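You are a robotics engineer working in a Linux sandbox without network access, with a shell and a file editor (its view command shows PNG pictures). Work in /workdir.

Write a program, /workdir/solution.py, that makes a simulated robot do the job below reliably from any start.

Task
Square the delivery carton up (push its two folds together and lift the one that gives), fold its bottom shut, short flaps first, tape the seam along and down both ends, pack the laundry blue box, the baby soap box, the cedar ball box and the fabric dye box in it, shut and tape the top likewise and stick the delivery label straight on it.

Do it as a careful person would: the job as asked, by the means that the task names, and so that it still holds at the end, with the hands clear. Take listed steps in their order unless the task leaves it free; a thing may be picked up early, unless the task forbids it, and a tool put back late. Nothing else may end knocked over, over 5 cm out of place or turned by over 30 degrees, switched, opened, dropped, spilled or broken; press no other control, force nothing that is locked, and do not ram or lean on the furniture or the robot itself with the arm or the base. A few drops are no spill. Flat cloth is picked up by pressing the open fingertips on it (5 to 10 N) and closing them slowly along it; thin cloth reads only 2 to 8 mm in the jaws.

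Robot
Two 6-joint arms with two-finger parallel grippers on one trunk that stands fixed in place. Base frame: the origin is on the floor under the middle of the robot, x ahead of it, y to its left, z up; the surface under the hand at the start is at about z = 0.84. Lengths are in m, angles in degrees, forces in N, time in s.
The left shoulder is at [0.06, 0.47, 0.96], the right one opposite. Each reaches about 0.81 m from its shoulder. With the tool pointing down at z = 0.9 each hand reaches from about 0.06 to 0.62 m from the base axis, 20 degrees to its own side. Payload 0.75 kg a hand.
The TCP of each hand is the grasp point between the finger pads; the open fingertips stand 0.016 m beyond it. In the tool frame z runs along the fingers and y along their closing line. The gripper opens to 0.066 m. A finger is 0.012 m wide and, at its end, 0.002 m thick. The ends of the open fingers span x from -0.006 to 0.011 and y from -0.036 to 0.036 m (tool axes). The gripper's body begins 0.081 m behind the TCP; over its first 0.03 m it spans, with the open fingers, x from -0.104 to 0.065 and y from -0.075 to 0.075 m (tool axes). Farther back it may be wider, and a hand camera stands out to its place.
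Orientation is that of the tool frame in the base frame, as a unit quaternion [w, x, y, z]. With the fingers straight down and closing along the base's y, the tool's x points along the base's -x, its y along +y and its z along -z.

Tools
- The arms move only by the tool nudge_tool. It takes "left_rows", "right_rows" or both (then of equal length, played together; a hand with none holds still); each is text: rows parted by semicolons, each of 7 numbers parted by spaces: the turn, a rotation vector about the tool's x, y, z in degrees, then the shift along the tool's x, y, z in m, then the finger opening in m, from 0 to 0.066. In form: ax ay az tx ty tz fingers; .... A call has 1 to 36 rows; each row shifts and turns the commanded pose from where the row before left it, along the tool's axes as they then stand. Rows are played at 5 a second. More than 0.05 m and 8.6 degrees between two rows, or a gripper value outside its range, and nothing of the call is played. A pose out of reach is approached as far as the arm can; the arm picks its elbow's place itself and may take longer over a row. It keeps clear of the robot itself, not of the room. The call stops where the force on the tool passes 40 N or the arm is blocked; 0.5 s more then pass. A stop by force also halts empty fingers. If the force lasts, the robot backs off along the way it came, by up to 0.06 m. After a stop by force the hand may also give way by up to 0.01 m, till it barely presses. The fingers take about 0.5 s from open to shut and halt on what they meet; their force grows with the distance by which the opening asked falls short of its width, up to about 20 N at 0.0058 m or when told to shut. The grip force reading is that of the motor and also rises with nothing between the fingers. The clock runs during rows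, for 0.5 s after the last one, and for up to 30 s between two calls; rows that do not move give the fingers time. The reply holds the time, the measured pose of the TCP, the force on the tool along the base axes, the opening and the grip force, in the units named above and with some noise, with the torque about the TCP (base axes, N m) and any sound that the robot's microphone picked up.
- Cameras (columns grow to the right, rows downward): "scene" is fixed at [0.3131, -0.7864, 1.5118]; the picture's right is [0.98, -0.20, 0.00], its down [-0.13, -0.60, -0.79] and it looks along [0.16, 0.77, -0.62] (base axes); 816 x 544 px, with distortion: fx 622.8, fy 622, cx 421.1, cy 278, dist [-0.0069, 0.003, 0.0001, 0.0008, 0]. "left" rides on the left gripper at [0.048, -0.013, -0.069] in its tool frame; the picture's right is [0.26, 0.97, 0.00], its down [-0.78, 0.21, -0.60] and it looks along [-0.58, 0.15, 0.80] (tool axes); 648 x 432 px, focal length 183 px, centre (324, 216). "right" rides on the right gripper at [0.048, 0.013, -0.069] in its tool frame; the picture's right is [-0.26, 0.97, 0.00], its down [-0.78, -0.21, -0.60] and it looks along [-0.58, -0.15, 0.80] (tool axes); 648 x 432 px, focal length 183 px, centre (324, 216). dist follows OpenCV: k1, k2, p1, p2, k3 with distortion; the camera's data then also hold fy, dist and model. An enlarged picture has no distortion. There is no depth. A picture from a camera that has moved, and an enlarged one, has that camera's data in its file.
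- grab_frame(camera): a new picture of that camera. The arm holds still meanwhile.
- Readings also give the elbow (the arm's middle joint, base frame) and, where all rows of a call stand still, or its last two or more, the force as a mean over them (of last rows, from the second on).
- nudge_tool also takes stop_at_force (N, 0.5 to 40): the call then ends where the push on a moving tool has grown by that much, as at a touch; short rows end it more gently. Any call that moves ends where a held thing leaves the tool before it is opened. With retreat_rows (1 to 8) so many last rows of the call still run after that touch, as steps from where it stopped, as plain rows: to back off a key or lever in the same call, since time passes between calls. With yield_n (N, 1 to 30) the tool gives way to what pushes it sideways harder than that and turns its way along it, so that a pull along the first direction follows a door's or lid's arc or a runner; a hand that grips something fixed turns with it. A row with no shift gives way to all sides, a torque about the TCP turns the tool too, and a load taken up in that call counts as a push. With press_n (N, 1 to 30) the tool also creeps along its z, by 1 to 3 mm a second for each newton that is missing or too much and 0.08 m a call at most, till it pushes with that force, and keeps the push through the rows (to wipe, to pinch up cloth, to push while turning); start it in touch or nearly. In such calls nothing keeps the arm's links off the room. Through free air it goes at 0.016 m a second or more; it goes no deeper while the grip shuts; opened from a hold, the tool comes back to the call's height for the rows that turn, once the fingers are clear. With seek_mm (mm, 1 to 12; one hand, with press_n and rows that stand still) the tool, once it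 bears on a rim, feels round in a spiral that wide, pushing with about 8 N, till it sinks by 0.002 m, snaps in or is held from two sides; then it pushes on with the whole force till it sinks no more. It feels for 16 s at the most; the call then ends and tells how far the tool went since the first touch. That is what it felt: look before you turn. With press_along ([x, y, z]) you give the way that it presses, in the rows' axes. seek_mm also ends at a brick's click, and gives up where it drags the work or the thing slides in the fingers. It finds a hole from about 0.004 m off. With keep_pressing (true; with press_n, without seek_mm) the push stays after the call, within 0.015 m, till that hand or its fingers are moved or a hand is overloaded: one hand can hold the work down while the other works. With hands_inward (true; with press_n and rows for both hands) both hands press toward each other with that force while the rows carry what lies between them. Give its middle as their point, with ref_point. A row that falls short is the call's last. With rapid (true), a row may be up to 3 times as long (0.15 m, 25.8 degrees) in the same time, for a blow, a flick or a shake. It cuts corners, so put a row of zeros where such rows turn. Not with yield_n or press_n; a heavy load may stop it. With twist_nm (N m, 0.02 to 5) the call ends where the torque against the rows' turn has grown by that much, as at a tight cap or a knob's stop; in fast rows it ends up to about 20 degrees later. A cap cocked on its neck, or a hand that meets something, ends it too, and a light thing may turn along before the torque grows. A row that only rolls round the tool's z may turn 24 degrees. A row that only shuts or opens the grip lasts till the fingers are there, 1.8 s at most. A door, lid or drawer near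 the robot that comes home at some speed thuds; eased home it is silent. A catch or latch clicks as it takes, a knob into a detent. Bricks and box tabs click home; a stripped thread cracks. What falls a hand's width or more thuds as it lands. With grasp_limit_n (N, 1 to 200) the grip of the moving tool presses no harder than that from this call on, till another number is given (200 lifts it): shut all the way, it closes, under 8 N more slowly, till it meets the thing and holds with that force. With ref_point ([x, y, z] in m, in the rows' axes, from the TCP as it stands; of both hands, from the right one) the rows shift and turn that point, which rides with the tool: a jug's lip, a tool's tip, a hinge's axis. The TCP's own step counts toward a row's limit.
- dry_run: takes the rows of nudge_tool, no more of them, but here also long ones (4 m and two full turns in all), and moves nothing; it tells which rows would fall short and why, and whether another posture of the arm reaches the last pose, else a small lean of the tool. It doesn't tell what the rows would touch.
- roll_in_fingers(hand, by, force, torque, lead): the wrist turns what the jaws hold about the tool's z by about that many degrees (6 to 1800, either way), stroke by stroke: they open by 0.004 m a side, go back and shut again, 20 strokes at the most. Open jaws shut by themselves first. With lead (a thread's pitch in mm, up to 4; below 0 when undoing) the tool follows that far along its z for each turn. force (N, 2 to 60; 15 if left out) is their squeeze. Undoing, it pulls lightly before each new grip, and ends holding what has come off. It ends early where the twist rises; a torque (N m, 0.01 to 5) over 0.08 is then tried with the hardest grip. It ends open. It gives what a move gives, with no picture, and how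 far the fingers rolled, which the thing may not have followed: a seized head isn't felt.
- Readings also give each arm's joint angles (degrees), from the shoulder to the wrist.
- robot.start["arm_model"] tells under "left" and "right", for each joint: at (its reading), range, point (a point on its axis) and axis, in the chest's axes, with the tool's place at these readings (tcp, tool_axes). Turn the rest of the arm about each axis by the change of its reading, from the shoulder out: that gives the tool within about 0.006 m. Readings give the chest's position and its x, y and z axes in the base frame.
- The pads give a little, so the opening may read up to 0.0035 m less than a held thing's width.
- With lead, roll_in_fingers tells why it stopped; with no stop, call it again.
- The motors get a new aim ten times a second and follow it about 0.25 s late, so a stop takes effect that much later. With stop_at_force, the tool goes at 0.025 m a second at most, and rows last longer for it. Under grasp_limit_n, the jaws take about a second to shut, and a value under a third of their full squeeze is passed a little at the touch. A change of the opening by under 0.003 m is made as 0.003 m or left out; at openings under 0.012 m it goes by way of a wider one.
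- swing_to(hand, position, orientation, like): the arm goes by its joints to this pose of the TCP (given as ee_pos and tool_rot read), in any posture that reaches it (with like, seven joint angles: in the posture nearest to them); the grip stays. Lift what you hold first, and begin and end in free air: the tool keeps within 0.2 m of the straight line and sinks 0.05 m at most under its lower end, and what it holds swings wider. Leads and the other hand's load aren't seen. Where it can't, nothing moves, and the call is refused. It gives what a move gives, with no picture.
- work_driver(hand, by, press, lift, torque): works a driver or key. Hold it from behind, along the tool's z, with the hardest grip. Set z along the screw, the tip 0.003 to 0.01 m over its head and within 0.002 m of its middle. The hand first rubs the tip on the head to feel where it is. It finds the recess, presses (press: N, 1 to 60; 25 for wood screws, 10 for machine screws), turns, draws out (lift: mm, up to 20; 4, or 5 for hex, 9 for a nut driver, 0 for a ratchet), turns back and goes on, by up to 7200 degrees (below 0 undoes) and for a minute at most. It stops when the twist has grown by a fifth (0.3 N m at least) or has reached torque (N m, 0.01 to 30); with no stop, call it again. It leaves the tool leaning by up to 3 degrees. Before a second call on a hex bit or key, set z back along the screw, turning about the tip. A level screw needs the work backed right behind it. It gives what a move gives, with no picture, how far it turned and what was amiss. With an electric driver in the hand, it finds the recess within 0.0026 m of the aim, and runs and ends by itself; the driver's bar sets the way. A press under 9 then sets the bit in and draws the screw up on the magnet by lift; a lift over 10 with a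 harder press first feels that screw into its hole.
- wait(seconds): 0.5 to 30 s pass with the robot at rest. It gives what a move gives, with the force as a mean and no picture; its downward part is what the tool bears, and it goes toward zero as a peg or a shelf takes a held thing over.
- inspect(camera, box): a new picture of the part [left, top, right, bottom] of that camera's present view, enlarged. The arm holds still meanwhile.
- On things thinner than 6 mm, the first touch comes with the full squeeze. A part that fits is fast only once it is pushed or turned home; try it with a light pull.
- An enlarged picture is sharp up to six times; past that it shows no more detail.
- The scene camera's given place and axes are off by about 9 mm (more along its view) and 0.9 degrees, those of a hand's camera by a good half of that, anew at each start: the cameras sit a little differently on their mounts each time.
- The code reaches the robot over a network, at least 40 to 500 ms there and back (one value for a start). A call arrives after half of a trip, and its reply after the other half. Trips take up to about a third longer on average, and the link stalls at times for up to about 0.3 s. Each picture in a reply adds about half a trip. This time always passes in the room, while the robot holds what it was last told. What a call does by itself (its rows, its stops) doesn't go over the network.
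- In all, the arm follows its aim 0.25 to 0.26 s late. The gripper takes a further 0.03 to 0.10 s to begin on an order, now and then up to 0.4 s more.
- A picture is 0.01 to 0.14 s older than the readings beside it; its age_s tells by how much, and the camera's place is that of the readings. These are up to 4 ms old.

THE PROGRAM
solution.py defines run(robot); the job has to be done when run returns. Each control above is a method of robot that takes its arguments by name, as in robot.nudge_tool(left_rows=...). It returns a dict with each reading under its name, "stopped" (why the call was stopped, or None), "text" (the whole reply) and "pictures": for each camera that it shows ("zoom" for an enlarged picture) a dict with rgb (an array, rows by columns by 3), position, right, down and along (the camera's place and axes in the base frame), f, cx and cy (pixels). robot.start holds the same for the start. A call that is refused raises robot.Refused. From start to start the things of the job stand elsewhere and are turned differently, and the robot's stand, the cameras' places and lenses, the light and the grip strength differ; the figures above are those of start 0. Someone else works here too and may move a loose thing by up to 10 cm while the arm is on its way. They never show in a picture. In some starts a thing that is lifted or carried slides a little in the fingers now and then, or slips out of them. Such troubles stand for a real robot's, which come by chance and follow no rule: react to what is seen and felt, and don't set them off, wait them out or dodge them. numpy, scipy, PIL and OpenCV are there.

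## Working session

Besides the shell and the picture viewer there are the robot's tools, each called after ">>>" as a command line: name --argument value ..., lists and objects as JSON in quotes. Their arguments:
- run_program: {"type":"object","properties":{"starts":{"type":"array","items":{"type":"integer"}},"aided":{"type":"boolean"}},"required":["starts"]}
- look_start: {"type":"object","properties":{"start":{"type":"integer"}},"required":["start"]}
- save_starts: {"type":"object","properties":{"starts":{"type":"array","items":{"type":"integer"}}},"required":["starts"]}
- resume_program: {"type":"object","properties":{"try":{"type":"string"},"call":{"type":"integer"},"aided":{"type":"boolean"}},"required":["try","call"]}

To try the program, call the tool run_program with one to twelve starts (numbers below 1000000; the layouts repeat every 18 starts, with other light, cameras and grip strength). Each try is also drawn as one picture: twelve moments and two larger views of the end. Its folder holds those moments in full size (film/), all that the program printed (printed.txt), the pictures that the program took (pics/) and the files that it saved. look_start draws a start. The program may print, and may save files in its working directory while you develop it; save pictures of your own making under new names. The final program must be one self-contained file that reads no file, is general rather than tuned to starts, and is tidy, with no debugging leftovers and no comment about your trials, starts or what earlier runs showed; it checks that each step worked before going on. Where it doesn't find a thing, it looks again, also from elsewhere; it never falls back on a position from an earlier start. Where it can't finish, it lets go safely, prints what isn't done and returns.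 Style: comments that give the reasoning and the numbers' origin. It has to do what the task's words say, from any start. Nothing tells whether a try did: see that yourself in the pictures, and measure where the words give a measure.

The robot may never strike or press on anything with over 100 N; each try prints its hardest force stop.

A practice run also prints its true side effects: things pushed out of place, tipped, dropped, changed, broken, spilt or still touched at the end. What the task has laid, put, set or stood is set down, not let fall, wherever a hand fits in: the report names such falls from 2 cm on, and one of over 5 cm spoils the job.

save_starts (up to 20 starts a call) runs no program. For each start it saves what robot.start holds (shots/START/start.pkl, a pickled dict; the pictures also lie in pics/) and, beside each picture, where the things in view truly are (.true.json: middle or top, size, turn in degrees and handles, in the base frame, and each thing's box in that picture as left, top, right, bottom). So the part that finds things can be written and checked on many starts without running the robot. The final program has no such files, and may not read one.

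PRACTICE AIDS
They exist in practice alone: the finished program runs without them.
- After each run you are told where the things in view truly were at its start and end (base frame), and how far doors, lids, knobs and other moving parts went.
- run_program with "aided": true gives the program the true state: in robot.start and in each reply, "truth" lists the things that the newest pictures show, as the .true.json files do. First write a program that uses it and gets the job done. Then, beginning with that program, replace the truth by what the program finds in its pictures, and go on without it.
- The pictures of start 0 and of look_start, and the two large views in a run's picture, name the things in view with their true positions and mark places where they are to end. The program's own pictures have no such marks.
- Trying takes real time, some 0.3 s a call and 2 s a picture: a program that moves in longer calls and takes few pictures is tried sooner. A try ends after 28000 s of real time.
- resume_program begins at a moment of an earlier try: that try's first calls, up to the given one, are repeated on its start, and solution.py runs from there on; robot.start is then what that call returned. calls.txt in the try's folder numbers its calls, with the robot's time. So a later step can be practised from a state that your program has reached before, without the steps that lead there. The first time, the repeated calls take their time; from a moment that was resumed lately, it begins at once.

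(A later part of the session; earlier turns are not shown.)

>>> run_program --starts '[2016,2019,2020,2021,2026,2030]'

```text
start 2016: the program ran to its end; ended at 1267 s after 762 calls; force stops 0; side effects: none; picture: runs/127_start2016/film.png
truly, at the start (base frame, m): delivery carton middle [0.445, -0.115, 0.842], turned -90.0 degrees; laundry blue box middle [0.439, 0.193, 0.869], turned -89.0 degrees; delivery carton inside top [0.4, -0.115, 0.918], turned -90.0 degrees; baby soap box middle [0.442, 0.083, 0.868], turned -89.0 degrees; cedar ball box middle [0.354, 0.191, 0.87], turned -89.0 degrees; fabric dye box middle [0.357, 0.081, 0.867], turned -89.0 degrees; delivery label middle [0.566, 0.141, 0.926], turned -89.0 degrees; delivery carton front bottom flap middle [0.356, -0.115, 0.842], turned to 0.0 degrees (shut 90.0, open 0.0); delivery carton left bottom flap middle [0.36, -0.08, 0.848], turned to 0.0 degrees (shut 90.0, open 0.0); delivery carton back bottom flap middle [0.356, -0.265, 0.851], turned to 0.0 degrees (shut 90.0, open 0.0); goods board middle [0.486, 0.139, 0.845], turned -89.0 degrees; delivery carton right bottom flap middle [0.36, -0.3, 0.844], turned to -0.0 degrees (shut 90.0, open 0.0); delivery carton left wall middle [0.445, -0.08, 0.848], turned to 2.0 degrees (shut 90.0, open 0.0); delivery carton back wall middle [0.445, -0.265, 0.851], turned to 178.0 degrees (shut 90.0, open 0.0); delivery carton right wall middle [0.445, -0.3, 0.844], turned to 2.0 degrees (shut 90.0, open 0.0); label feeder middle [0.592, 0.142, 0.888], turned -89.0 degrees
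truly, at the end (base frame, m): delivery carton middle [0.282, -0.173, 0.892], turned 134.0 degrees; delivery label middle [0.313, -0.145, 0.945], turned -135.0 degrees; red tape gun middle [0.461, -0.47, 0.88], turned 4.0 degrees; tape gun board middle [0.463, -0.473, 0.845], turned -86.0 degrees; delivery carton left top flap middle [0.385, -0.171, 0.939], turned to 89.9 degrees (shut 90.0, open 0.0); delivery carton left wall middle [0.413, -0.198, 0.892], turned to 87.9 degrees (shut 90.0, open 0.0); delivery carton front top flap middle [0.309, -0.146, 0.943], turned to 90.2 degrees (shut 90.0, open 0.0)
truly, parts that move: delivery carton front bottom flap turns from 90 (shut) to 0 (open) degrees: 0 at the start, -0.1 to 90.3 on the way, 90 at the end; delivery carton left bottom flap turns from 90 (shut) to 0 (open) degrees: 0 at the start, 0 to 147.7 on the way, 89.7 at the end; delivery carton back bottom flap turns from 90 (shut) to 0 (open) degrees: 0 at the start, 0 to 90.4 on the way, 90 at the end; delivery carton right bottom flap turns from 90 (shut) to 0 (open) degrees: -0 at the start, -0 to 146.4 on the way, 89.7 at the end; delivery carton left wall turns from 90 (shut) to 0 (open) degrees: 2 at the start, 2 to 132.7 on the way, 87.9 at the end; delivery carton back wall turns from 90 (shut) to 0 (open) degrees: 178 at the start, 47.3 to 178 on the way, 92.1 at the end; delivery carton right wall turns from 90 (shut) to 0 (open) degrees: 2 at the start, 2 to 132.7 on the way, 87.9 at the end; delivery carton left top flap turns from 90 (shut) to 0 (open) degrees: 0 at the start, 0 to 107.2 on the way, 89.9 at the end

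start 2019: the program ran to its end; ended at 1070 s after 768 calls; force stops 0; side effects: none; picture: runs/127_start2019/film.png
truly, at the start (base frame, m): delivery carton middle [0.445, -0.015, 0.842], turned -90.0 degrees; laundry blue box middle [0.438, 0.288, 0.869], turned -90.0 degrees; delivery carton inside top [0.4, -0.015, 0.918], turned -90.0 degrees; baby soap box middle [0.439, 0.178, 0.868], turned -90.0 degrees; cedar ball box middle [0.353, 0.287, 0.87], turned -90.0 degrees; fabric dye box middle [0.354, 0.177, 0.867], turned -90.0 degrees; delivery label middle [0.564, 0.233, 0.926], turned -90.0 degrees; delivery carton front bottom flap middle [0.356, -0.015, 0.842], turned to 0.0 degrees (shut 90.0, open 0.0); delivery carton left bottom flap middle [0.36, 0.02, 0.848], turned to 0.0 degrees (shut 90.0, open 0.0); delivery carton back bottom flap middle [0.356, -0.165, 0.851], turned to 0.0 degrees (shut 90.0, open 0.0); delivery carton right bottom flap middle [0.36, -0.2, 0.844], turned to -0.0 degrees (shut 90.0, open 0.0); delivery carton left wall middle [0.445, 0.02, 0.848], turned to 2.0 degrees (shut 90.0, open 0.0); delivery carton back wall middle [0.445, -0.165, 0.851], turned to 178.0 degrees (shut 90.0, open 0.0); goods board middle [0.484, 0.233, 0.845], turned -90.0 degrees; delivery carton right wall middle [0.445, -0.2, 0.844], turned to 2.0 degrees (shut 90.0, open 0.0); label feeder middle [0.59, 0.233, 0.888], turned -90.0 degrees
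truly, at the end (base frame, m): delivery carton middle [0.278, -0.15, 0.892], turned 134.0 degrees; delivery label middle [0.311, -0.124, 0.945], turned -136.0 degrees; red tape gun middle [0.474, -0.383, 0.88], turned 2.0 degrees; tape gun board middle [0.477, -0.387, 0.845], turned -89.0 degrees; goods board middle [0.484, 0.233, 0.845], turned -90.0 degrees; delivery carton left wall middle [0.409, -0.176, 0.892], turned to 87.5 degrees (shut 90.0, open 0.0); delivery carton left top flap middle [0.381, -0.149, 0.939], turned to 89.9 degrees (shut 90.0, open 0.0); label feeder middle [0.59, 0.233, 0.888], turned -90.0 degrees
truly, parts that move: delivery carton front bottom flap turns from 90 (shut) to 0 (open) degrees: 0 at the start, -0.6 to 90.4 on the way, 90 at the end; delivery carton left bottom flap turns from 90 (shut) to 0 (open) degrees: 0 at the start, 0 to 152.8 on the way, 89.7 at the end; delivery carton back bottom flap turns from 90 (shut) to 0 (open) degrees: 0 at the start, 0 to 90.4 on the way, 90 at the end; delivery carton right bottom flap turns from 90 (shut) to 0 (open) degrees: -0 at the start, -0 to 150.4 on the way, 89.8 at the end; delivery carton left wall turns from 90 (shut) to 0 (open) degrees: 2 at the start, 2 to 133.5 on the way, 87.5 at the end; delivery carton back wall turns from 90 (shut) to 0 (open) degrees: 178 at the start, 46.5 to 178 on the way, 92.5 at the end; delivery carton right wall turns from 90 (shut) to 0 (open) degrees: 2 at the start, 2 to 133.5 on the way, 87.5 at the end; delivery carton left top flap turns from 90 (shut) to 0 (open) degrees: 0 at the start, 0 to 111.4 on the way, 89.9 at the end

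start 2020: the program ran to its end; ended at 1124 s after 797 calls; force stops 0; side effects: none; picture: runs/127_start2020/film.png
truly, at the start (base frame, m): laundry blue box middle [0.535, 0.15, 0.869], turned -90.0 degrees; delivery carton inside top [0.5, -0.165, 0.918], turned -90.0 degrees; baby soap box middle [0.535, 0.04, 0.868], turned -90.0 degrees; cedar ball box middle [0.45, 0.15, 0.87], turned -90.0 degrees; fabric dye box middle [0.45, 0.04, 0.867], turned -90.0 degrees; delivery label middle [0.66, 0.095, 0.926], turned -90.0 degrees; delivery carton left bottom flap middle [0.46, -0.13, 0.848], turned to 0.0 degrees (shut 90.0, open 0.0); delivery carton front bottom flap middle [0.456, -0.165, 0.842], turned to 0.0 degrees (shut 90.0, open 0.0); goods board middle [0.58, 0.095, 0.845], turned -90.0 degrees; delivery carton back bottom flap middle [0.456, -0.315, 0.851], turned to 0.0 degrees (shut 90.0, open 0.0); delivery carton left wall middle [0.545, -0.13, 0.848], turned to 2.0 degrees (shut 90.0, open 0.0); delivery carton right bottom flap middle [0.46, -0.35, 0.844], turned to -0.0 degrees (shut 90.0, open 0.0); label feeder middle [0.686, 0.095, 0.888], turned -90.0 degrees; delivery carton back wall middle [0.545, -0.315, 0.851], turned to 178.0 degrees (shut 90.0, open 0.0); delivery carton right wall middle [0.545, -0.35, 0.844], turned to 2.0 degrees (shut 90.0, open 0.0); delivery carton left top flap middle [0.63, -0.13, 0.848], turned to 0.0 degrees (shut 90.0, open 0.0)
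truly, at the end (base frame, m): delivery carton middle [0.379, -0.221, 0.892], turned 131.0 degrees; delivery label middle [0.412, -0.195, 0.945], turned -138.0 degrees; red tape gun middle [0.563, -0.542, 0.88], turned 2.0 degrees; tape gun board middle [0.565, -0.545, 0.845], turned -89.0 degrees; delivery carton left top flap middle [0.482, -0.224, 0.939], turned to 89.9 degrees (shut 90.0, open 0.0); delivery carton front top flap middle [0.408, -0.195, 0.943], turned to 90.2 degrees (shut 90.0, open 0.0); delivery carton left wall middle [0.508, -0.252, 0.892], turned to 87.4 degrees (shut 90.0, open 0.0); delivery carton back top flap middle [0.462, -0.14, 0.943], turned to 90.1 degrees (shut 90.0, open 0.0)
truly, parts that move: delivery carton left bottom flap turns from 90 (shut) to 0 (open) degrees: 0 at the start, 0 to 152.5 on the way, 89.7 at the end; delivery carton front bottom flap turns from 90 (shut) to 0 (open) degrees: 0 at the start, -0.1 to 90.3 on the way, 90 at the end; delivery carton back bottom flap turns from 90 (shut) to 0 (open) degrees: 0 at the start, 0 to 90.3 on the way, 90 at the end; delivery carton left wall turns from 90 (shut) to 0 (open) degrees: 2 at the start, 2 to 133.6 on the way, 87.4 at the end; delivery carton right bottom flap turns from 90 (shut) to 0 (open) degrees: -0 at the start, -0 to 165.1 on the way, 89.7 at the end; delivery carton back wall turns from 90 (shut) to 0 (open) degrees: 178 at the start, 46.4 to 178 on the way, 92.6 at the end; delivery carton right wall turns from 90 (shut) to 0 (open) degrees: 2 at the start, 2 to 90.6 on the way, 87.4 at the end; delivery carton left top flap turns from 90 (shut) to 0 (open) degrees: 0 at the start, 0 to 113 on the way, 89.9 at the end

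start 2021: the program ran to its end; ended at 1190 s after 795 calls; force stops 0; side effects: none; picture: runs/127_start2021/film.png
truly, at the start (base frame, m): delivery carton middle [0.445, -0.065, 0.842], turned -90.0 degrees; laundry blue box middle [0.435, 0.25, 0.869], turned -90.0 degrees; delivery carton inside top [0.4, -0.065, 0.918], turned -90.0 degrees; baby soap box middle [0.435, 0.14, 0.868], turned -90.0 degrees; cedar ball box middle [0.35, 0.25, 0.87], turned -90.0 degrees; fabric dye box middle [0.35, 0.14, 0.867], turned -90.0 degrees; delivery label middle [0.56, 0.195, 0.926], turned -90.0 degrees; delivery carton front bottom flap middle [0.356, -0.065, 0.842], turned to 0.0 degrees (shut 90.0, open 0.0); delivery carton left bottom flap middle [0.36, -0.03, 0.848], turned to 0.0 degrees (shut 90.0, open 0.0); goods board middle [0.48, 0.195, 0.845], turned -90.0 degrees; delivery carton back bottom flap middle [0.356, -0.215, 0.851], turned to 0.0 degrees (shut 90.0, open 0.0); delivery carton left wall middle [0.445, -0.03, 0.848], turned to 2.0 degrees (shut 90.0, open 0.0); delivery carton right bottom flap middle [0.36, -0.25, 0.844], turned to -0.0 degrees (shut 90.0, open 0.0); label feeder middle [0.586, 0.195, 0.888], turned -90.0 degrees; delivery carton back wall middle [0.445, -0.215, 0.851], turned to 178.0 degrees (shut 90.0, open 0.0); delivery carton right wall middle [0.445, -0.25, 0.844], turned to 2.0 degrees (shut 90.0, open 0.0)
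truly, at the end (base frame, m): delivery carton middle [0.283, -0.175, 0.892], turned 135.0 degrees; delivery label middle [0.316, -0.147, 0.945], turned -134.0 degrees; red tape gun middle [0.477, -0.43, 0.88], turned -2.0 degrees; tape gun board middle [0.478, -0.432, 0.845], turned -93.0 degrees; delivery carton left top flap middle [0.386, -0.172, 0.939], turned to 89.9 degrees (shut 90.0, open 0.0); delivery carton left wall middle [0.414, -0.197, 0.892], turned to 87.4 degrees (shut 90.0, open 0.0); delivery carton front top flap middle [0.31, -0.148, 0.943], turned to 90.2 degrees (shut 90.0, open 0.0); goods board middle [0.48, 0.195, 0.845], turned -90.0 degrees
truly, parts that move: delivery carton front bottom flap turns from 90 (shut) to 0 (open) degrees: 0 at the start, -0.1 to 90.4 on the way, 90 at the end; delivery carton left bottom flap turns from 90 (shut) to 0 (open) degrees: 0 at the start, 0 to 153.3 on the way, 89.7 at the end; delivery carton back bottom flap turns from 90 (shut) to 0 (open) degrees: 0 at the start, -0.4 to 90.3 on the way, 90 at the end; delivery carton left wall turns from 90 (shut) to 0 (open) degrees: 2 at the start, 2 to 132.6 on the way, 87.4 at the end; delivery carton right bottom flap turns from 90 (shut) to 0 (open) degrees: -0 at the start, -0 to 148.5 on the way, 89.7 at the end; delivery carton back wall turns from 90 (shut) to 0 (open) degrees: 178 at the start, 47.4 to 178 on the way, 92.6 at the end; delivery carton right wall turns from 90 (shut) to 0 (open) degrees: 2 at the start, 2 to 88.5 on the way, 87.4 at the end; delivery carton left top flap turns from 90 (shut) to 0 (open) degrees: 0 at the start, 0 to 111.9 on the way, 89.9 at the end

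start 2026: the program ran to its end; ended at 1227 s after 817 calls; force stops 0; side effects: none; picture: runs/127_start2026/film.png
truly, at the start (base frame, m): delivery carton middle [0.495, -0.065, 0.842], turned -90.0 degrees; laundry blue box middle [0.485, 0.25, 0.869], turned -90.0 degrees; delivery carton inside top [0.45, -0.065, 0.918], turned -90.0 degrees; baby soap box middle [0.485, 0.14, 0.868], turned -90.0 degrees; cedar ball box middle [0.4, 0.25, 0.87], turned -90.0 degrees; fabric dye box middle [0.4, 0.14, 0.867], turned -90.0 degrees; delivery label middle [0.61, 0.195, 0.926], turned -90.0 degrees; delivery carton left bottom flap middle [0.41, -0.03, 0.848], turned to 0.0 degrees (shut 90.0, open 0.0); delivery carton front bottom flap middle [0.406, -0.065, 0.842], turned to 0.0 degrees (shut 90.0, open 0.0); goods board middle [0.53, 0.195, 0.845], turned -90.0 degrees; delivery carton back bottom flap middle [0.406, -0.215, 0.851], turned to 0.0 degrees (shut 90.0, open 0.0); delivery carton left wall middle [0.495, -0.03, 0.848], turned to 2.0 degrees (shut 90.0, open 0.0); delivery carton right bottom flap middle [0.41, -0.25, 0.844], turned to -0.0 degrees (shut 90.0, open 0.0); delivery carton back wall middle [0.495, -0.215, 0.851], turned to 178.0 degrees (shut 90.0, open 0.0); label feeder middle [0.636, 0.195, 0.888], turned -90.0 degrees; delivery carton right wall middle [0.495, -0.25, 0.844], turned to 2.0 degrees (shut 90.0, open 0.0)
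truly, at the end (base frame, m): delivery carton middle [0.326, -0.197, 0.892], turned 131.0 degrees; delivery label middle [0.358, -0.17, 0.945], turned -138.0 degrees; red tape gun middle [0.516, -0.438, 0.88], turned -4.0 degrees; tape gun board middle [0.516, -0.441, 0.845], turned -95.0 degrees; delivery carton left top flap middle [0.429, -0.2, 0.939], turned to 89.8 degrees (shut 90.0, open 0.0); delivery carton left wall middle [0.455, -0.228, 0.892], turned to 87.4 degrees (shut 90.0, open 0.0); delivery carton front top flap middle [0.354, -0.172, 0.943], turned to 90.1 degrees (shut 90.0, open 0.0)
truly, parts that move: delivery carton left bottom flap turns from 90 (shut) to 0 (open) degrees: 0 at the start, 0 to 148 on the way, 89.7 at the end; delivery carton front bottom flap turns from 90 (shut) to 0 (open) degrees: 0 at the start, -0.1 to 90.4 on the way, 90 at the end; delivery carton back bottom flap turns from 90 (shut) to 0 (open) degrees: 0 at the start, 0 to 90.4 on the way, 90 at the end; delivery carton left wall turns from 90 (shut) to 0 (open) degrees: 2 at the start, 2 to 132.3 on the way, 87.4 at the end; delivery carton right bottom flap turns from 90 (shut) to 0 (open) degrees: -0 at the start, -0 to 152.9 on the way, 89.7 at the end; delivery carton back wall turns from 90 (shut) to 0 (open) degrees: 178 at the start, 47.7 to 178 on the way, 92.6 at the end; delivery carton right wall turns from 90 (shut) to 0 (open) degrees: 2 at the start, 2 to 132.3 on the way, 87.4 at the end; delivery carton left top flap turns from 90 (shut) to 0 (open) degrees: 0 at the start, 0 to 110.2 on the way, 89.8 at the end
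pack the laundry blue box: what the left hand held has slipped out
pack the fabric dye box: what the left hand held has slipped out

start 2030: the program ran to its end; ended at 1259 s after 789 calls; force stops 0; side effects: none; picture: runs/127_start2030/film.png
truly, at the start (base frame, m): laundry blue box middle [0.485, 0.143, 0.869], turned -91.0 degrees; delivery carton inside top [0.45, -0.165, 0.918], turned -90.0 degrees; baby soap box middle [0.483, 0.033, 0.868], turned -91.0 degrees; cedar ball box middle [0.4, 0.145, 0.87], turned -91.0 degrees; fabric dye box middle [0.398, 0.035, 0.867], turned -91.0 degrees; delivery label middle [0.609, 0.086, 0.926], turned -91.0 degrees; delivery carton front bottom flap middle [0.406, -0.165, 0.842], turned to 0.0 degrees (shut 90.0, open 0.0); delivery carton left bottom flap middle [0.41, -0.13, 0.848], turned to 0.0 degrees (shut 90.0, open 0.0); delivery carton back bottom flap middle [0.406, -0.315, 0.851], turned to 0.0 degrees (shut 90.0, open 0.0); delivery carton left wall middle [0.495, -0.13, 0.848], turned to 2.0 degrees (shut 90.0, open 0.0); delivery carton right bottom flap middle [0.41, -0.35, 0.844], turned to -0.0 degrees (shut 90.0, open 0.0); delivery carton back wall middle [0.495, -0.315, 0.851], turned to 178.0 degrees (shut 90.0, open 0.0); delivery carton right wall middle [0.495, -0.35, 0.844], turned to 2.0 degrees (shut 90.0, open 0.0); delivery carton left top flap middle [0.58, -0.13, 0.848], turned to 0.0 degrees (shut 90.0, open 0.0); delivery carton front top flap middle [0.584, -0.165, 0.842], turned to 0.0 degrees (shut 90.0, open 0.0); delivery carton back top flap middle [0.584, -0.315, 0.851], turned to 0.0 degrees (shut 90.0, open 0.0)
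truly, at the end (base frame, m): delivery carton middle [0.329, -0.22, 0.892], turned 132.0 degrees; delivery label middle [0.361, -0.195, 0.945], turned -137.0 degrees; red tape gun middle [0.518, -0.516, 0.88], turned 1.0 degrees; tape gun board middle [0.52, -0.519, 0.845], turned -90.0 degrees; delivery carton left top flap middle [0.432, -0.223, 0.939], turned to 89.9 degrees (shut 90.0, open 0.0); delivery carton left wall middle [0.459, -0.251, 0.892], turned to 87.6 degrees (shut 90.0, open 0.0); delivery carton front top flap middle [0.358, -0.195, 0.943], turned to 90.2 degrees (shut 90.0, open 0.0); delivery carton back top flap middle [0.411, -0.139, 0.943], turned to 90.1 degrees (shut 90.0, open 0.0)
truly, parts that move: delivery carton front bottom flap turns from 90 (shut) to 0 (open) degrees: 0 at the start, -0.1 to 90.3 on the way, 90 at the end; delivery carton left bottom flap turns from 90 (shut) to 0 (open) degrees: 0 at the start, 0 to 149.6 on the way, 89.7 at the end; delivery carton back bottom flap turns from 90 (shut) to 0 (open) degrees: 0 at the start, -0.5 to 90.4 on the way, 90 at the end; delivery carton left wall turns from 90 (shut) to 0 (open) degrees: 2 at the start, 2 to 132.9 on the way, 87.6 at the end; delivery carton right bottom flap turns from 90 (shut) to 0 (open) degrees: -0 at the start, -0 to 146.8 on the way, 89.7 at the end; delivery carton back wall turns from 90 (shut) to 0 (open) degrees: 178 at the start, 47.1 to 178 on the way, 92.4 at the end; delivery carton right wall turns from 90 (shut) to 0 (open) degrees: 2 at the start, 2 to 132.9 on the way, 87.6 at the end; delivery carton left top flap turns from 90 (shut) to 0 (open) degrees: 0 at the start, 0 to 110.4 on the way, 89.9 at the end
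```

```bash
cd /workdir; cp solution.py /workdir/dev/state/good_127.py 2>/dev/null || cp solution.py /tmp/good_127.py; ls runs/127_start2026 runs/127_start2026/film; ls runs/127_start2026/pics | wc -l; python3 -c "
from PIL import Image
import glob
for f in glob.glob('runs/127_start2026/film/*')+['runs/127_start2026/film.png']: print(f,Image.open(f).size)"; cat runs/127_start2026/printed.txt; df -h /workdir | tail -1
```

```text
runs/127_start2026:
calls.txt
film
film.png
pics
printed.txt
solution.py

runs/127_start2026/film:
00_0s.png
01_98s.png
02_249s.png
03_416s.png
04_544s.png
05_693s.png
06_848s.png
07_910s.png
08_996s.png
09_1046s.png
10_1142s.png
11_1227s.png
456
runs/127_start2026/film/11_1227s.png (640, 400)
runs/127_start2026/film/08_996s.png (640, 400)
runs/127_start2026/film/03_416s.png (640, 400)
runs/127_start2026/film/09_1046s.png (640, 400)
runs/127_start2026/film/00_0s.png (640, 400)
runs/127_start2026/film/05_693s.png (640, 400)
runs/127_start2026/film/01_98s.png (640, 400)
runs/127_start2026/film/02_249s.png (640, 400)
runs/127_start2026/film/10_1142s.png (640, 400)
runs/127_start2026/film/07_910s.png (640, 400)
runs/127_start2026/film/04_544s.png (640, 400)
runs/127_start2026/film/06_848s.png (640, 400)
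runs/127_start2026/film.png (1280, 1000)
pack the laundry blue box: what the left hand held has slipped out
pack the fabric dye box: what the left hand held has slipped out
/dev/vda        252G   17G   65G  21% /
```

View /workdir/runs/127_start2026/film.png

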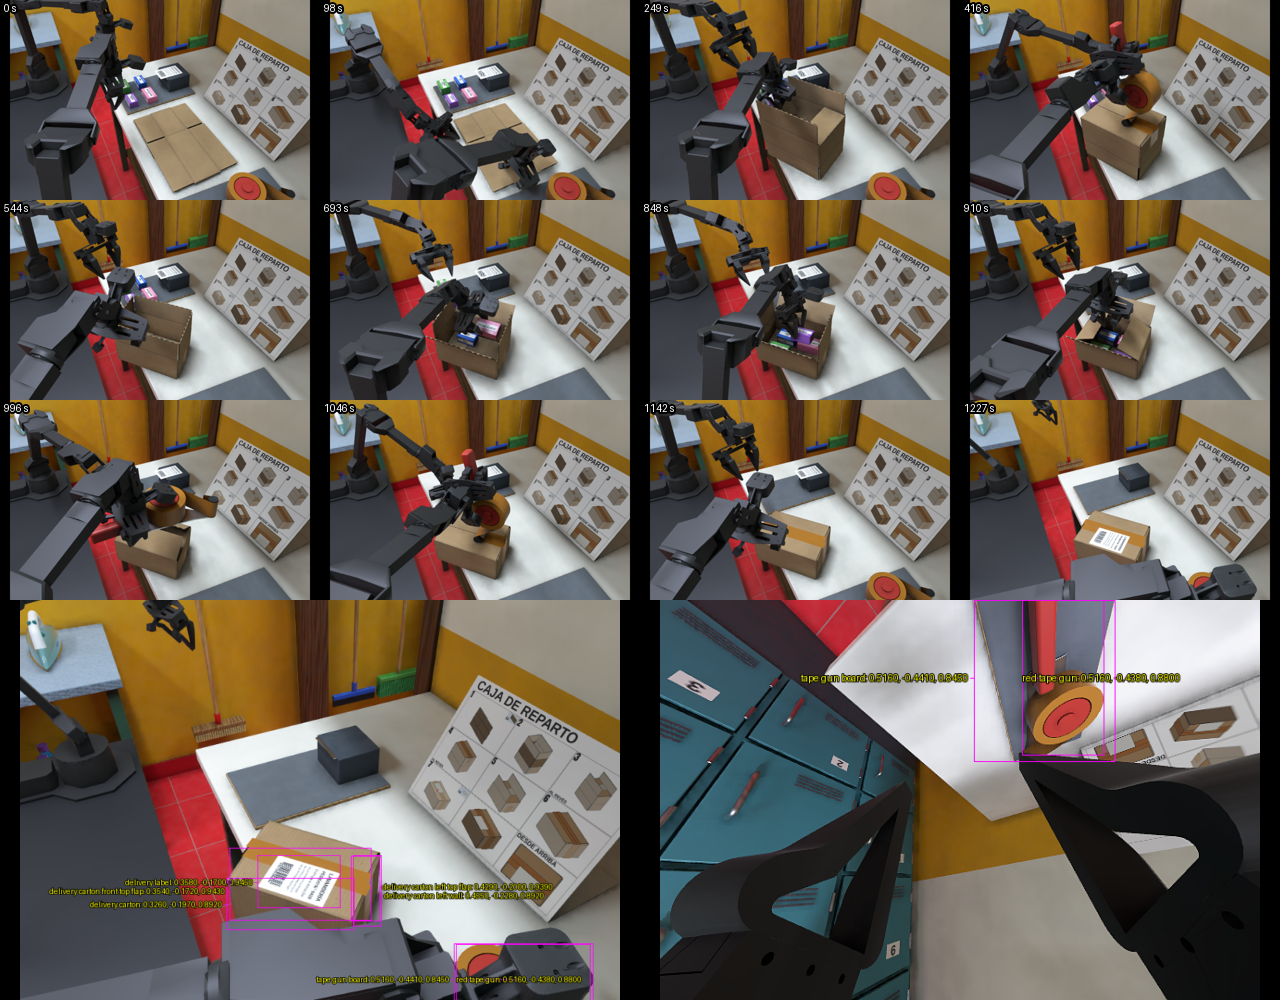

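```bash
cd /workdir/runs/127_start2026; head -5 calls.txt | cut -c1-200; awk '{print}' calls.txt | sed -n '355,400p' | cut -c1-150; ls pics | sed -n '150,175p' | tr '\n' ' '; cat /workdir/dev/mont.py
```

```text
1 1.3 s nudge_tool
2 3.1 s swing_to
3 3.2 s grab_frame
4 4.6 s nudge_tool
5 6.3 s swing_to
355 545.4 s grab_frame
356 546.9 s swing_to
357 548.2 s swing_to
358 548.4 s grab_frame
359 548.6 s grab_frame
360 548.9 s grab_frame
361 550.2 s nudge_tool
362 551.0 s nudge_tool
363 551.9 s nudge_tool
364 553.2 s nudge_tool
365 556.9 s nudge_tool
366 567.6 s wait
367 570.1 s nudge_tool
368 571.4 s swing_to
369 571.6 s grab_frame
370 572.9 s swing_to
371 573.1 s grab_frame
372 573.3 s grab_frame
373 576.6 s swing_to
374 576.8 s grab_frame
375 578.2 s nudge_tool
376 579.1 s nudge_tool
377 580.0 s nudge_tool
378 580.8 s nudge_tool
379 581.0 s grab_frame
380 582.4 s nudge_tool
381 586.5 s nudge_tool
382 588.9 s nudge_tool
383 590.1 s nudge_tool
384 591.4 s nudge_tool
385 593.7 s nudge_tool
386 595.2 s nudge_tool
387 596.1 s nudge_tool
388 596.2 s grab_frame
389 597.9 s swing_to
390 598.1 s grab_frame
391 599.6 s swing_to
392 599.8 s grab_frame
393 601.9 s swing_to
394 602.1 s grab_frame
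395 602.3 s grab_frame
396 604.5 s swing_to
397 604.6 s grab_frame
398 606.5 s swing_to
399 606.6 s grab_frame
400 606.9 s grab_frame
258_scene.png 267_left.json 267_left.png 268_scene.json 268_scene.png 273_left.json 273_left.png 274_scene.json 274_scene.png 295_left.json 295_left.png 296_scene.json 296_scene.png 310_left.json 310_left.png 311_scene.json 311_scene.png 341_left.json 341_left.png 345_right.json 345_right.png 346_scene.json 346_scene.png 347_left.json 347_left.png 348_right.json import sys,glob,cv2,numpy as np
# usage: mont.py run pattern[,pattern] cols width [gamma]
run=sorted(glob.glob(f'/workdir/runs/{sys.argv[1]}*'))[-1] if sys.argv[1]!='last' else sorted(glob.glob('/workdir/runs/*'),key=lambda p:int(p.split('/')[-1].split('_')[0]))[-1]
fs=[]
for p in sys.argv[2].split(','): fs+=sorted(glob.glob(f'{run}/pics/{p}.png') or glob.glob(f'{run}/{p}'))
if sys.argv[2] in('*',): fs=[f for f in fs if '/000_' not in f]
cols=int(sys.argv[3]); w=int(sys.argv[4]); g=float(sys.argv[5]) if len(sys.argv)>5 else .75
ims=[]
for f in fs:
    im=cv2.imread(f); h=w*2//3; k=min(w/im.shape[1],h/im.shape[0]); im=cv2.resize(im,None,fx=k,fy=k,interpolation=cv2.INTER_AREA)
    im=(255*(im/255.)**g).astype(np.uint8); o=np.zeros((h,w,3),np.uint8); o[:im.shape[0],:im.shape[1]]=im[:h,:w]
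    cv2.putText(o,f.split('/')[-1][:-4],(3,14),0,.45,(0,255,0),1); ims.append(o)
while len(ims)%cols: ims.append(np.zeros_like(ims[0]))
cv2.imwrite('/tmp/m.png',np.vstack([np.hstack(ims[i:i+cols]) for i in range(0,len(ims),cols)])); print(run,len(fs))
```

```bash
cd /workdir/dev; python3 mont.py 127_start2026 '379_*,388_*,390_*,394_*,397_*,399_*' 3 420; cp /tmp/m.png /tmp/m1.png; python3 - <<'E'
import cv2,numpy as np,glob
ims=[]
for d in sorted(glob.glob('/workdir/runs/127_*')):
    f=cv2.imread(d+'/film.png'); a=f[600:1000,20:620][150:400,120:480]
    ps=sorted(glob.glob(d+'/pics/*_left.png'))[-1], sorted(glob.glob(d+'/pics/*_right.png'))[-1]
    row=[a]+[cv2.resize(cv2.imread(p),(375,250)) for p in ps]
    cv2.putText(row[0],d[-4:],(3,14),0,.5,(0,255,0),1); ims.append(np.hstack(row))
cv2.imwrite('/tmp/m2.png',np.vstack(ims))
E
```

```text
/workdir/runs/127_start2026 2
```

View /tmp/m1.png

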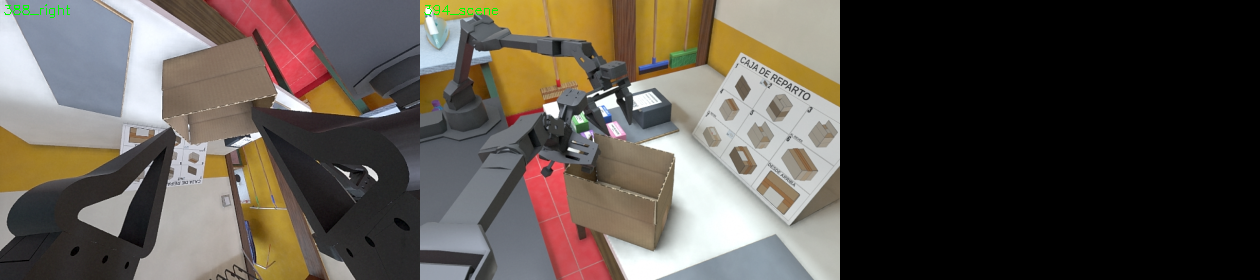

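View /tmp/m2.png

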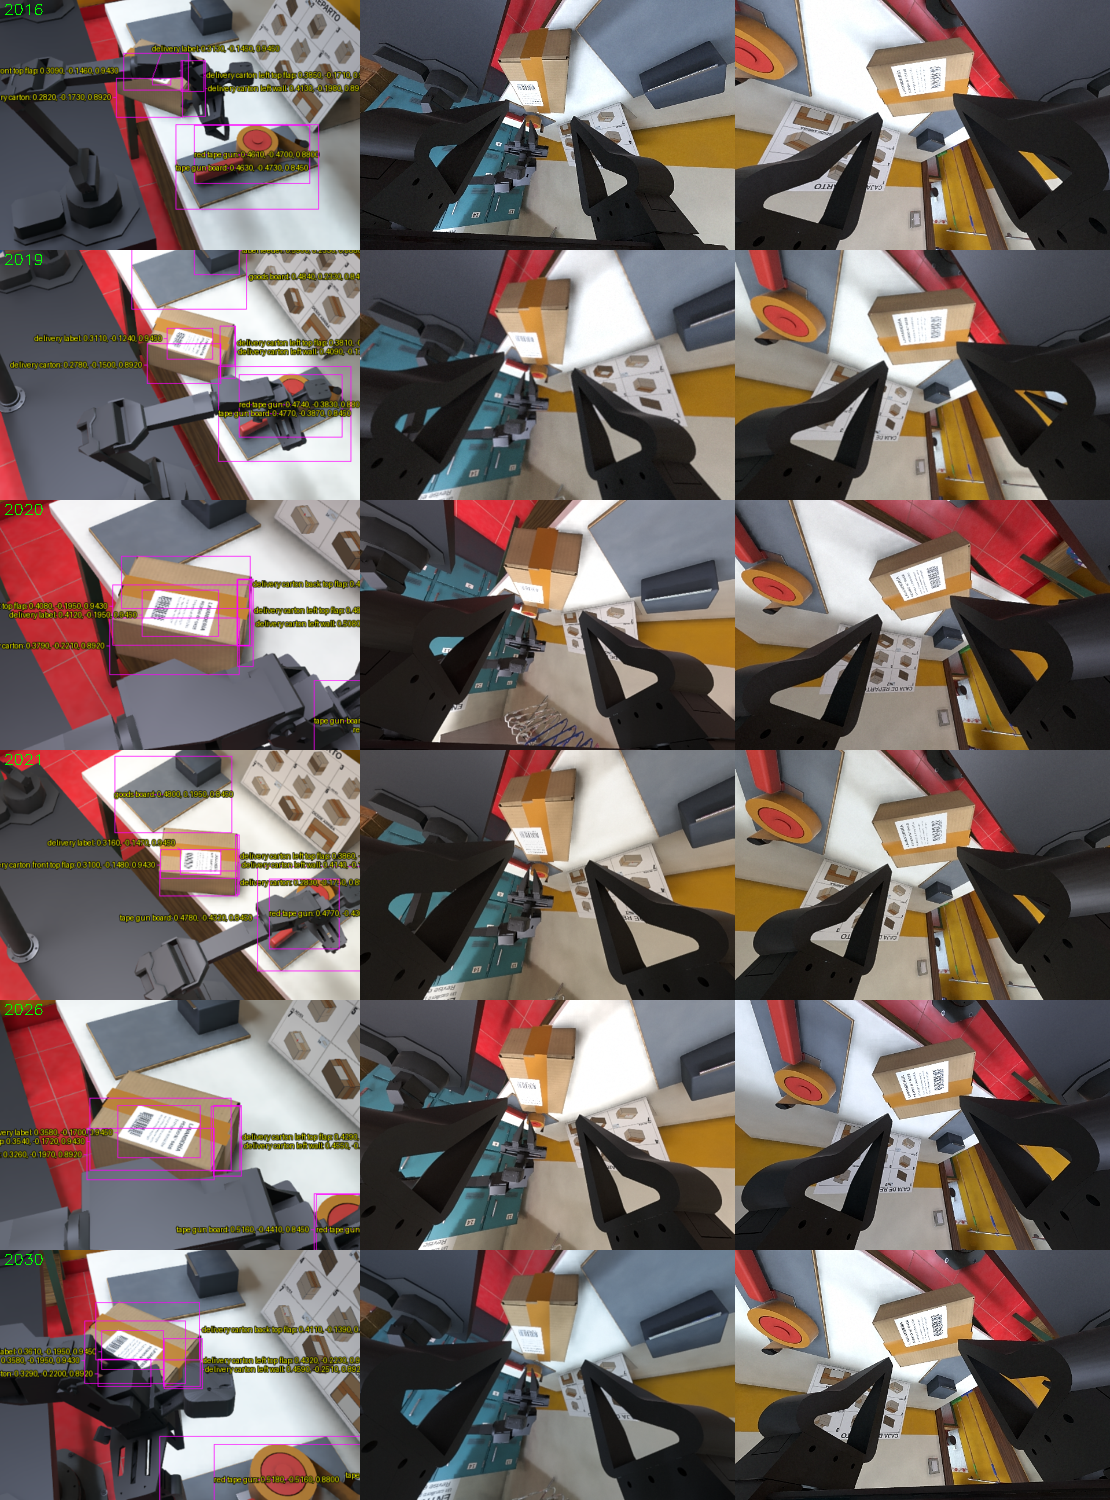

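```bash
cd /workdir; cat src/q_label.py
```

```text
from p_pack import *
# ---------------------------------------------------------------- the label

PINCH = 0.012  # how far onto the label the fingertips go
LABEL_Y = 0.036  # its place on the lid, from the seam
LEVEL_JAWS = vec(-65, 25, 95, 90, 45, -20)  # the left arm's posture, in which it need not flip its wrist on the way


class Labelling:
    def put_label(self):
        if not len(self.held['left']):
            self.take_label()
        self.stick_label()

    def is_labelled(self):
        if self.label.pose or len(self.held['left']):
            return False
        self.label.pose = self.carton.pose * Pose((0, LABEL_Y, LID + 0.001))
        self.see(self.label, self.right, 0.27, 60)
        skew = wrap(heading(self.label.pose.R[:, 0]) - self.carton.seam, 180)
        print('label skew', skew)
        if abs(skew) > 8:
            raise Trouble(f'the label sticks {abs(skew):.0f} degrees askew')
        return True

    def take_label(self):
        """Pinch the end that stands out over the feeder. The hand dips so that its rail clears the board."""
        self.see(self.label, self.left)
        rig, left, label = self.rig, self.left, self.label.pose
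        at = tip(label((PINCH - LABEL[0] / 2, 0, 0)), label.R @ aim(0, 18, 90))
        self.travel(left, at + label.R @ vec(-0.035, 0, 0.012), 0.022, LEVEL_JAWS)
        rig.move({left: at + label.R @ vec(-0.022, 0, 0)})
        rig.settle(left)
        rig.move({left: [at, 0.0]}, speed=0.04, hold=2)
        rig.move({left: [at + label.R @ vec(*step) for step in ((-0.01, 0, 0.02), (-0.07, 0, 0.06), (-0.13, 0, 0.1))]},
                 speed=0.05)
        place = label([(x, y, 0) for x in (-0.02, 0, 0.02, 0.04) for y in (-0.03, 0, 0.03)])
        if self.shot('scene').shows(place, ['white']).sum() > 6:
            raise Trouble('the label has stayed on its feeder')
        self.label.pose = None
        self.held['left'] = aim(0, 18, 90).T @ vec(0.085, 0, -0.05) + vec((-0.04, 0, TIP), (0.04, 0, TIP))

    def stick_label(self):
        """The label goes lengthwise on the near long flap, as the instruction sheet shows it.

        Its free end hangs 50 mm down, 85 mm ahead of the fingers. That end is set down first and the hand sinks
        backward. The right fingers keep it in place while the left ones slide off the glue, and press it down all
        over; wiping would drag the carton along."""
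        carton, rig, left, right = self.carton, self.rig, self.left, self.right

        def holding(x, height):
            return tip(carton.pose((x, LABEL_Y, LID + height)), aim(carton.seam - 180, 22, 90))

        def dab(x, height, force=0):
            pose = tip(carton.pose((x, LABEL_Y, LID + 0.003 + height)), aim(carton.seam, 55))
            return right.pressing(pose, -force * Z)

        def press(*places):
            strokes = (0.012, 0), (0, 7), (0, 7), (0.012, 0)
            rig.move({right: [dab(x, *stroke) for x in places for stroke in strokes]}, speed=0.04)

        self.travel(left, holding(0.028, 0.085), like=LEVEL_JAWS)
        self.travel(right, dab(-0.095, 0.07), 0.054, vec(20, 20, 80, 30, 95, -115))
        self.carton_stays()
        rig.move({left: holding(0.028, 0.062)})
        rig.settle(left)
        rig.move({left: [holding(0.028, 0.048), holding(0.038, 0.028), holding(0.043, 0.011)]}, speed=0.03)
        rig.move({right: dab(-0.047, 0.04)})
        rig.settle(right)
        press(-0.047, -0.028, -0.009)
        rig.move({right: dab(-0.009, 0, 6)}, speed=0.04)
        rig.move({left: [0.008, holding(0.07, 0.011), holding(0.13, 0.04)]}, speed=0.03)
        self.held['left'] = ()
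        rig.move({right: dab(-0.009, 0.012)}, speed=0.04)
        press(0.009, 0.028, 0.047)
        rig.move({right: 0.016})
        press(0.047, 0.028, 0.009, -0.009, -0.028, -0.047)
        rig.move({right: dab(-0.047, 0.06)})
```

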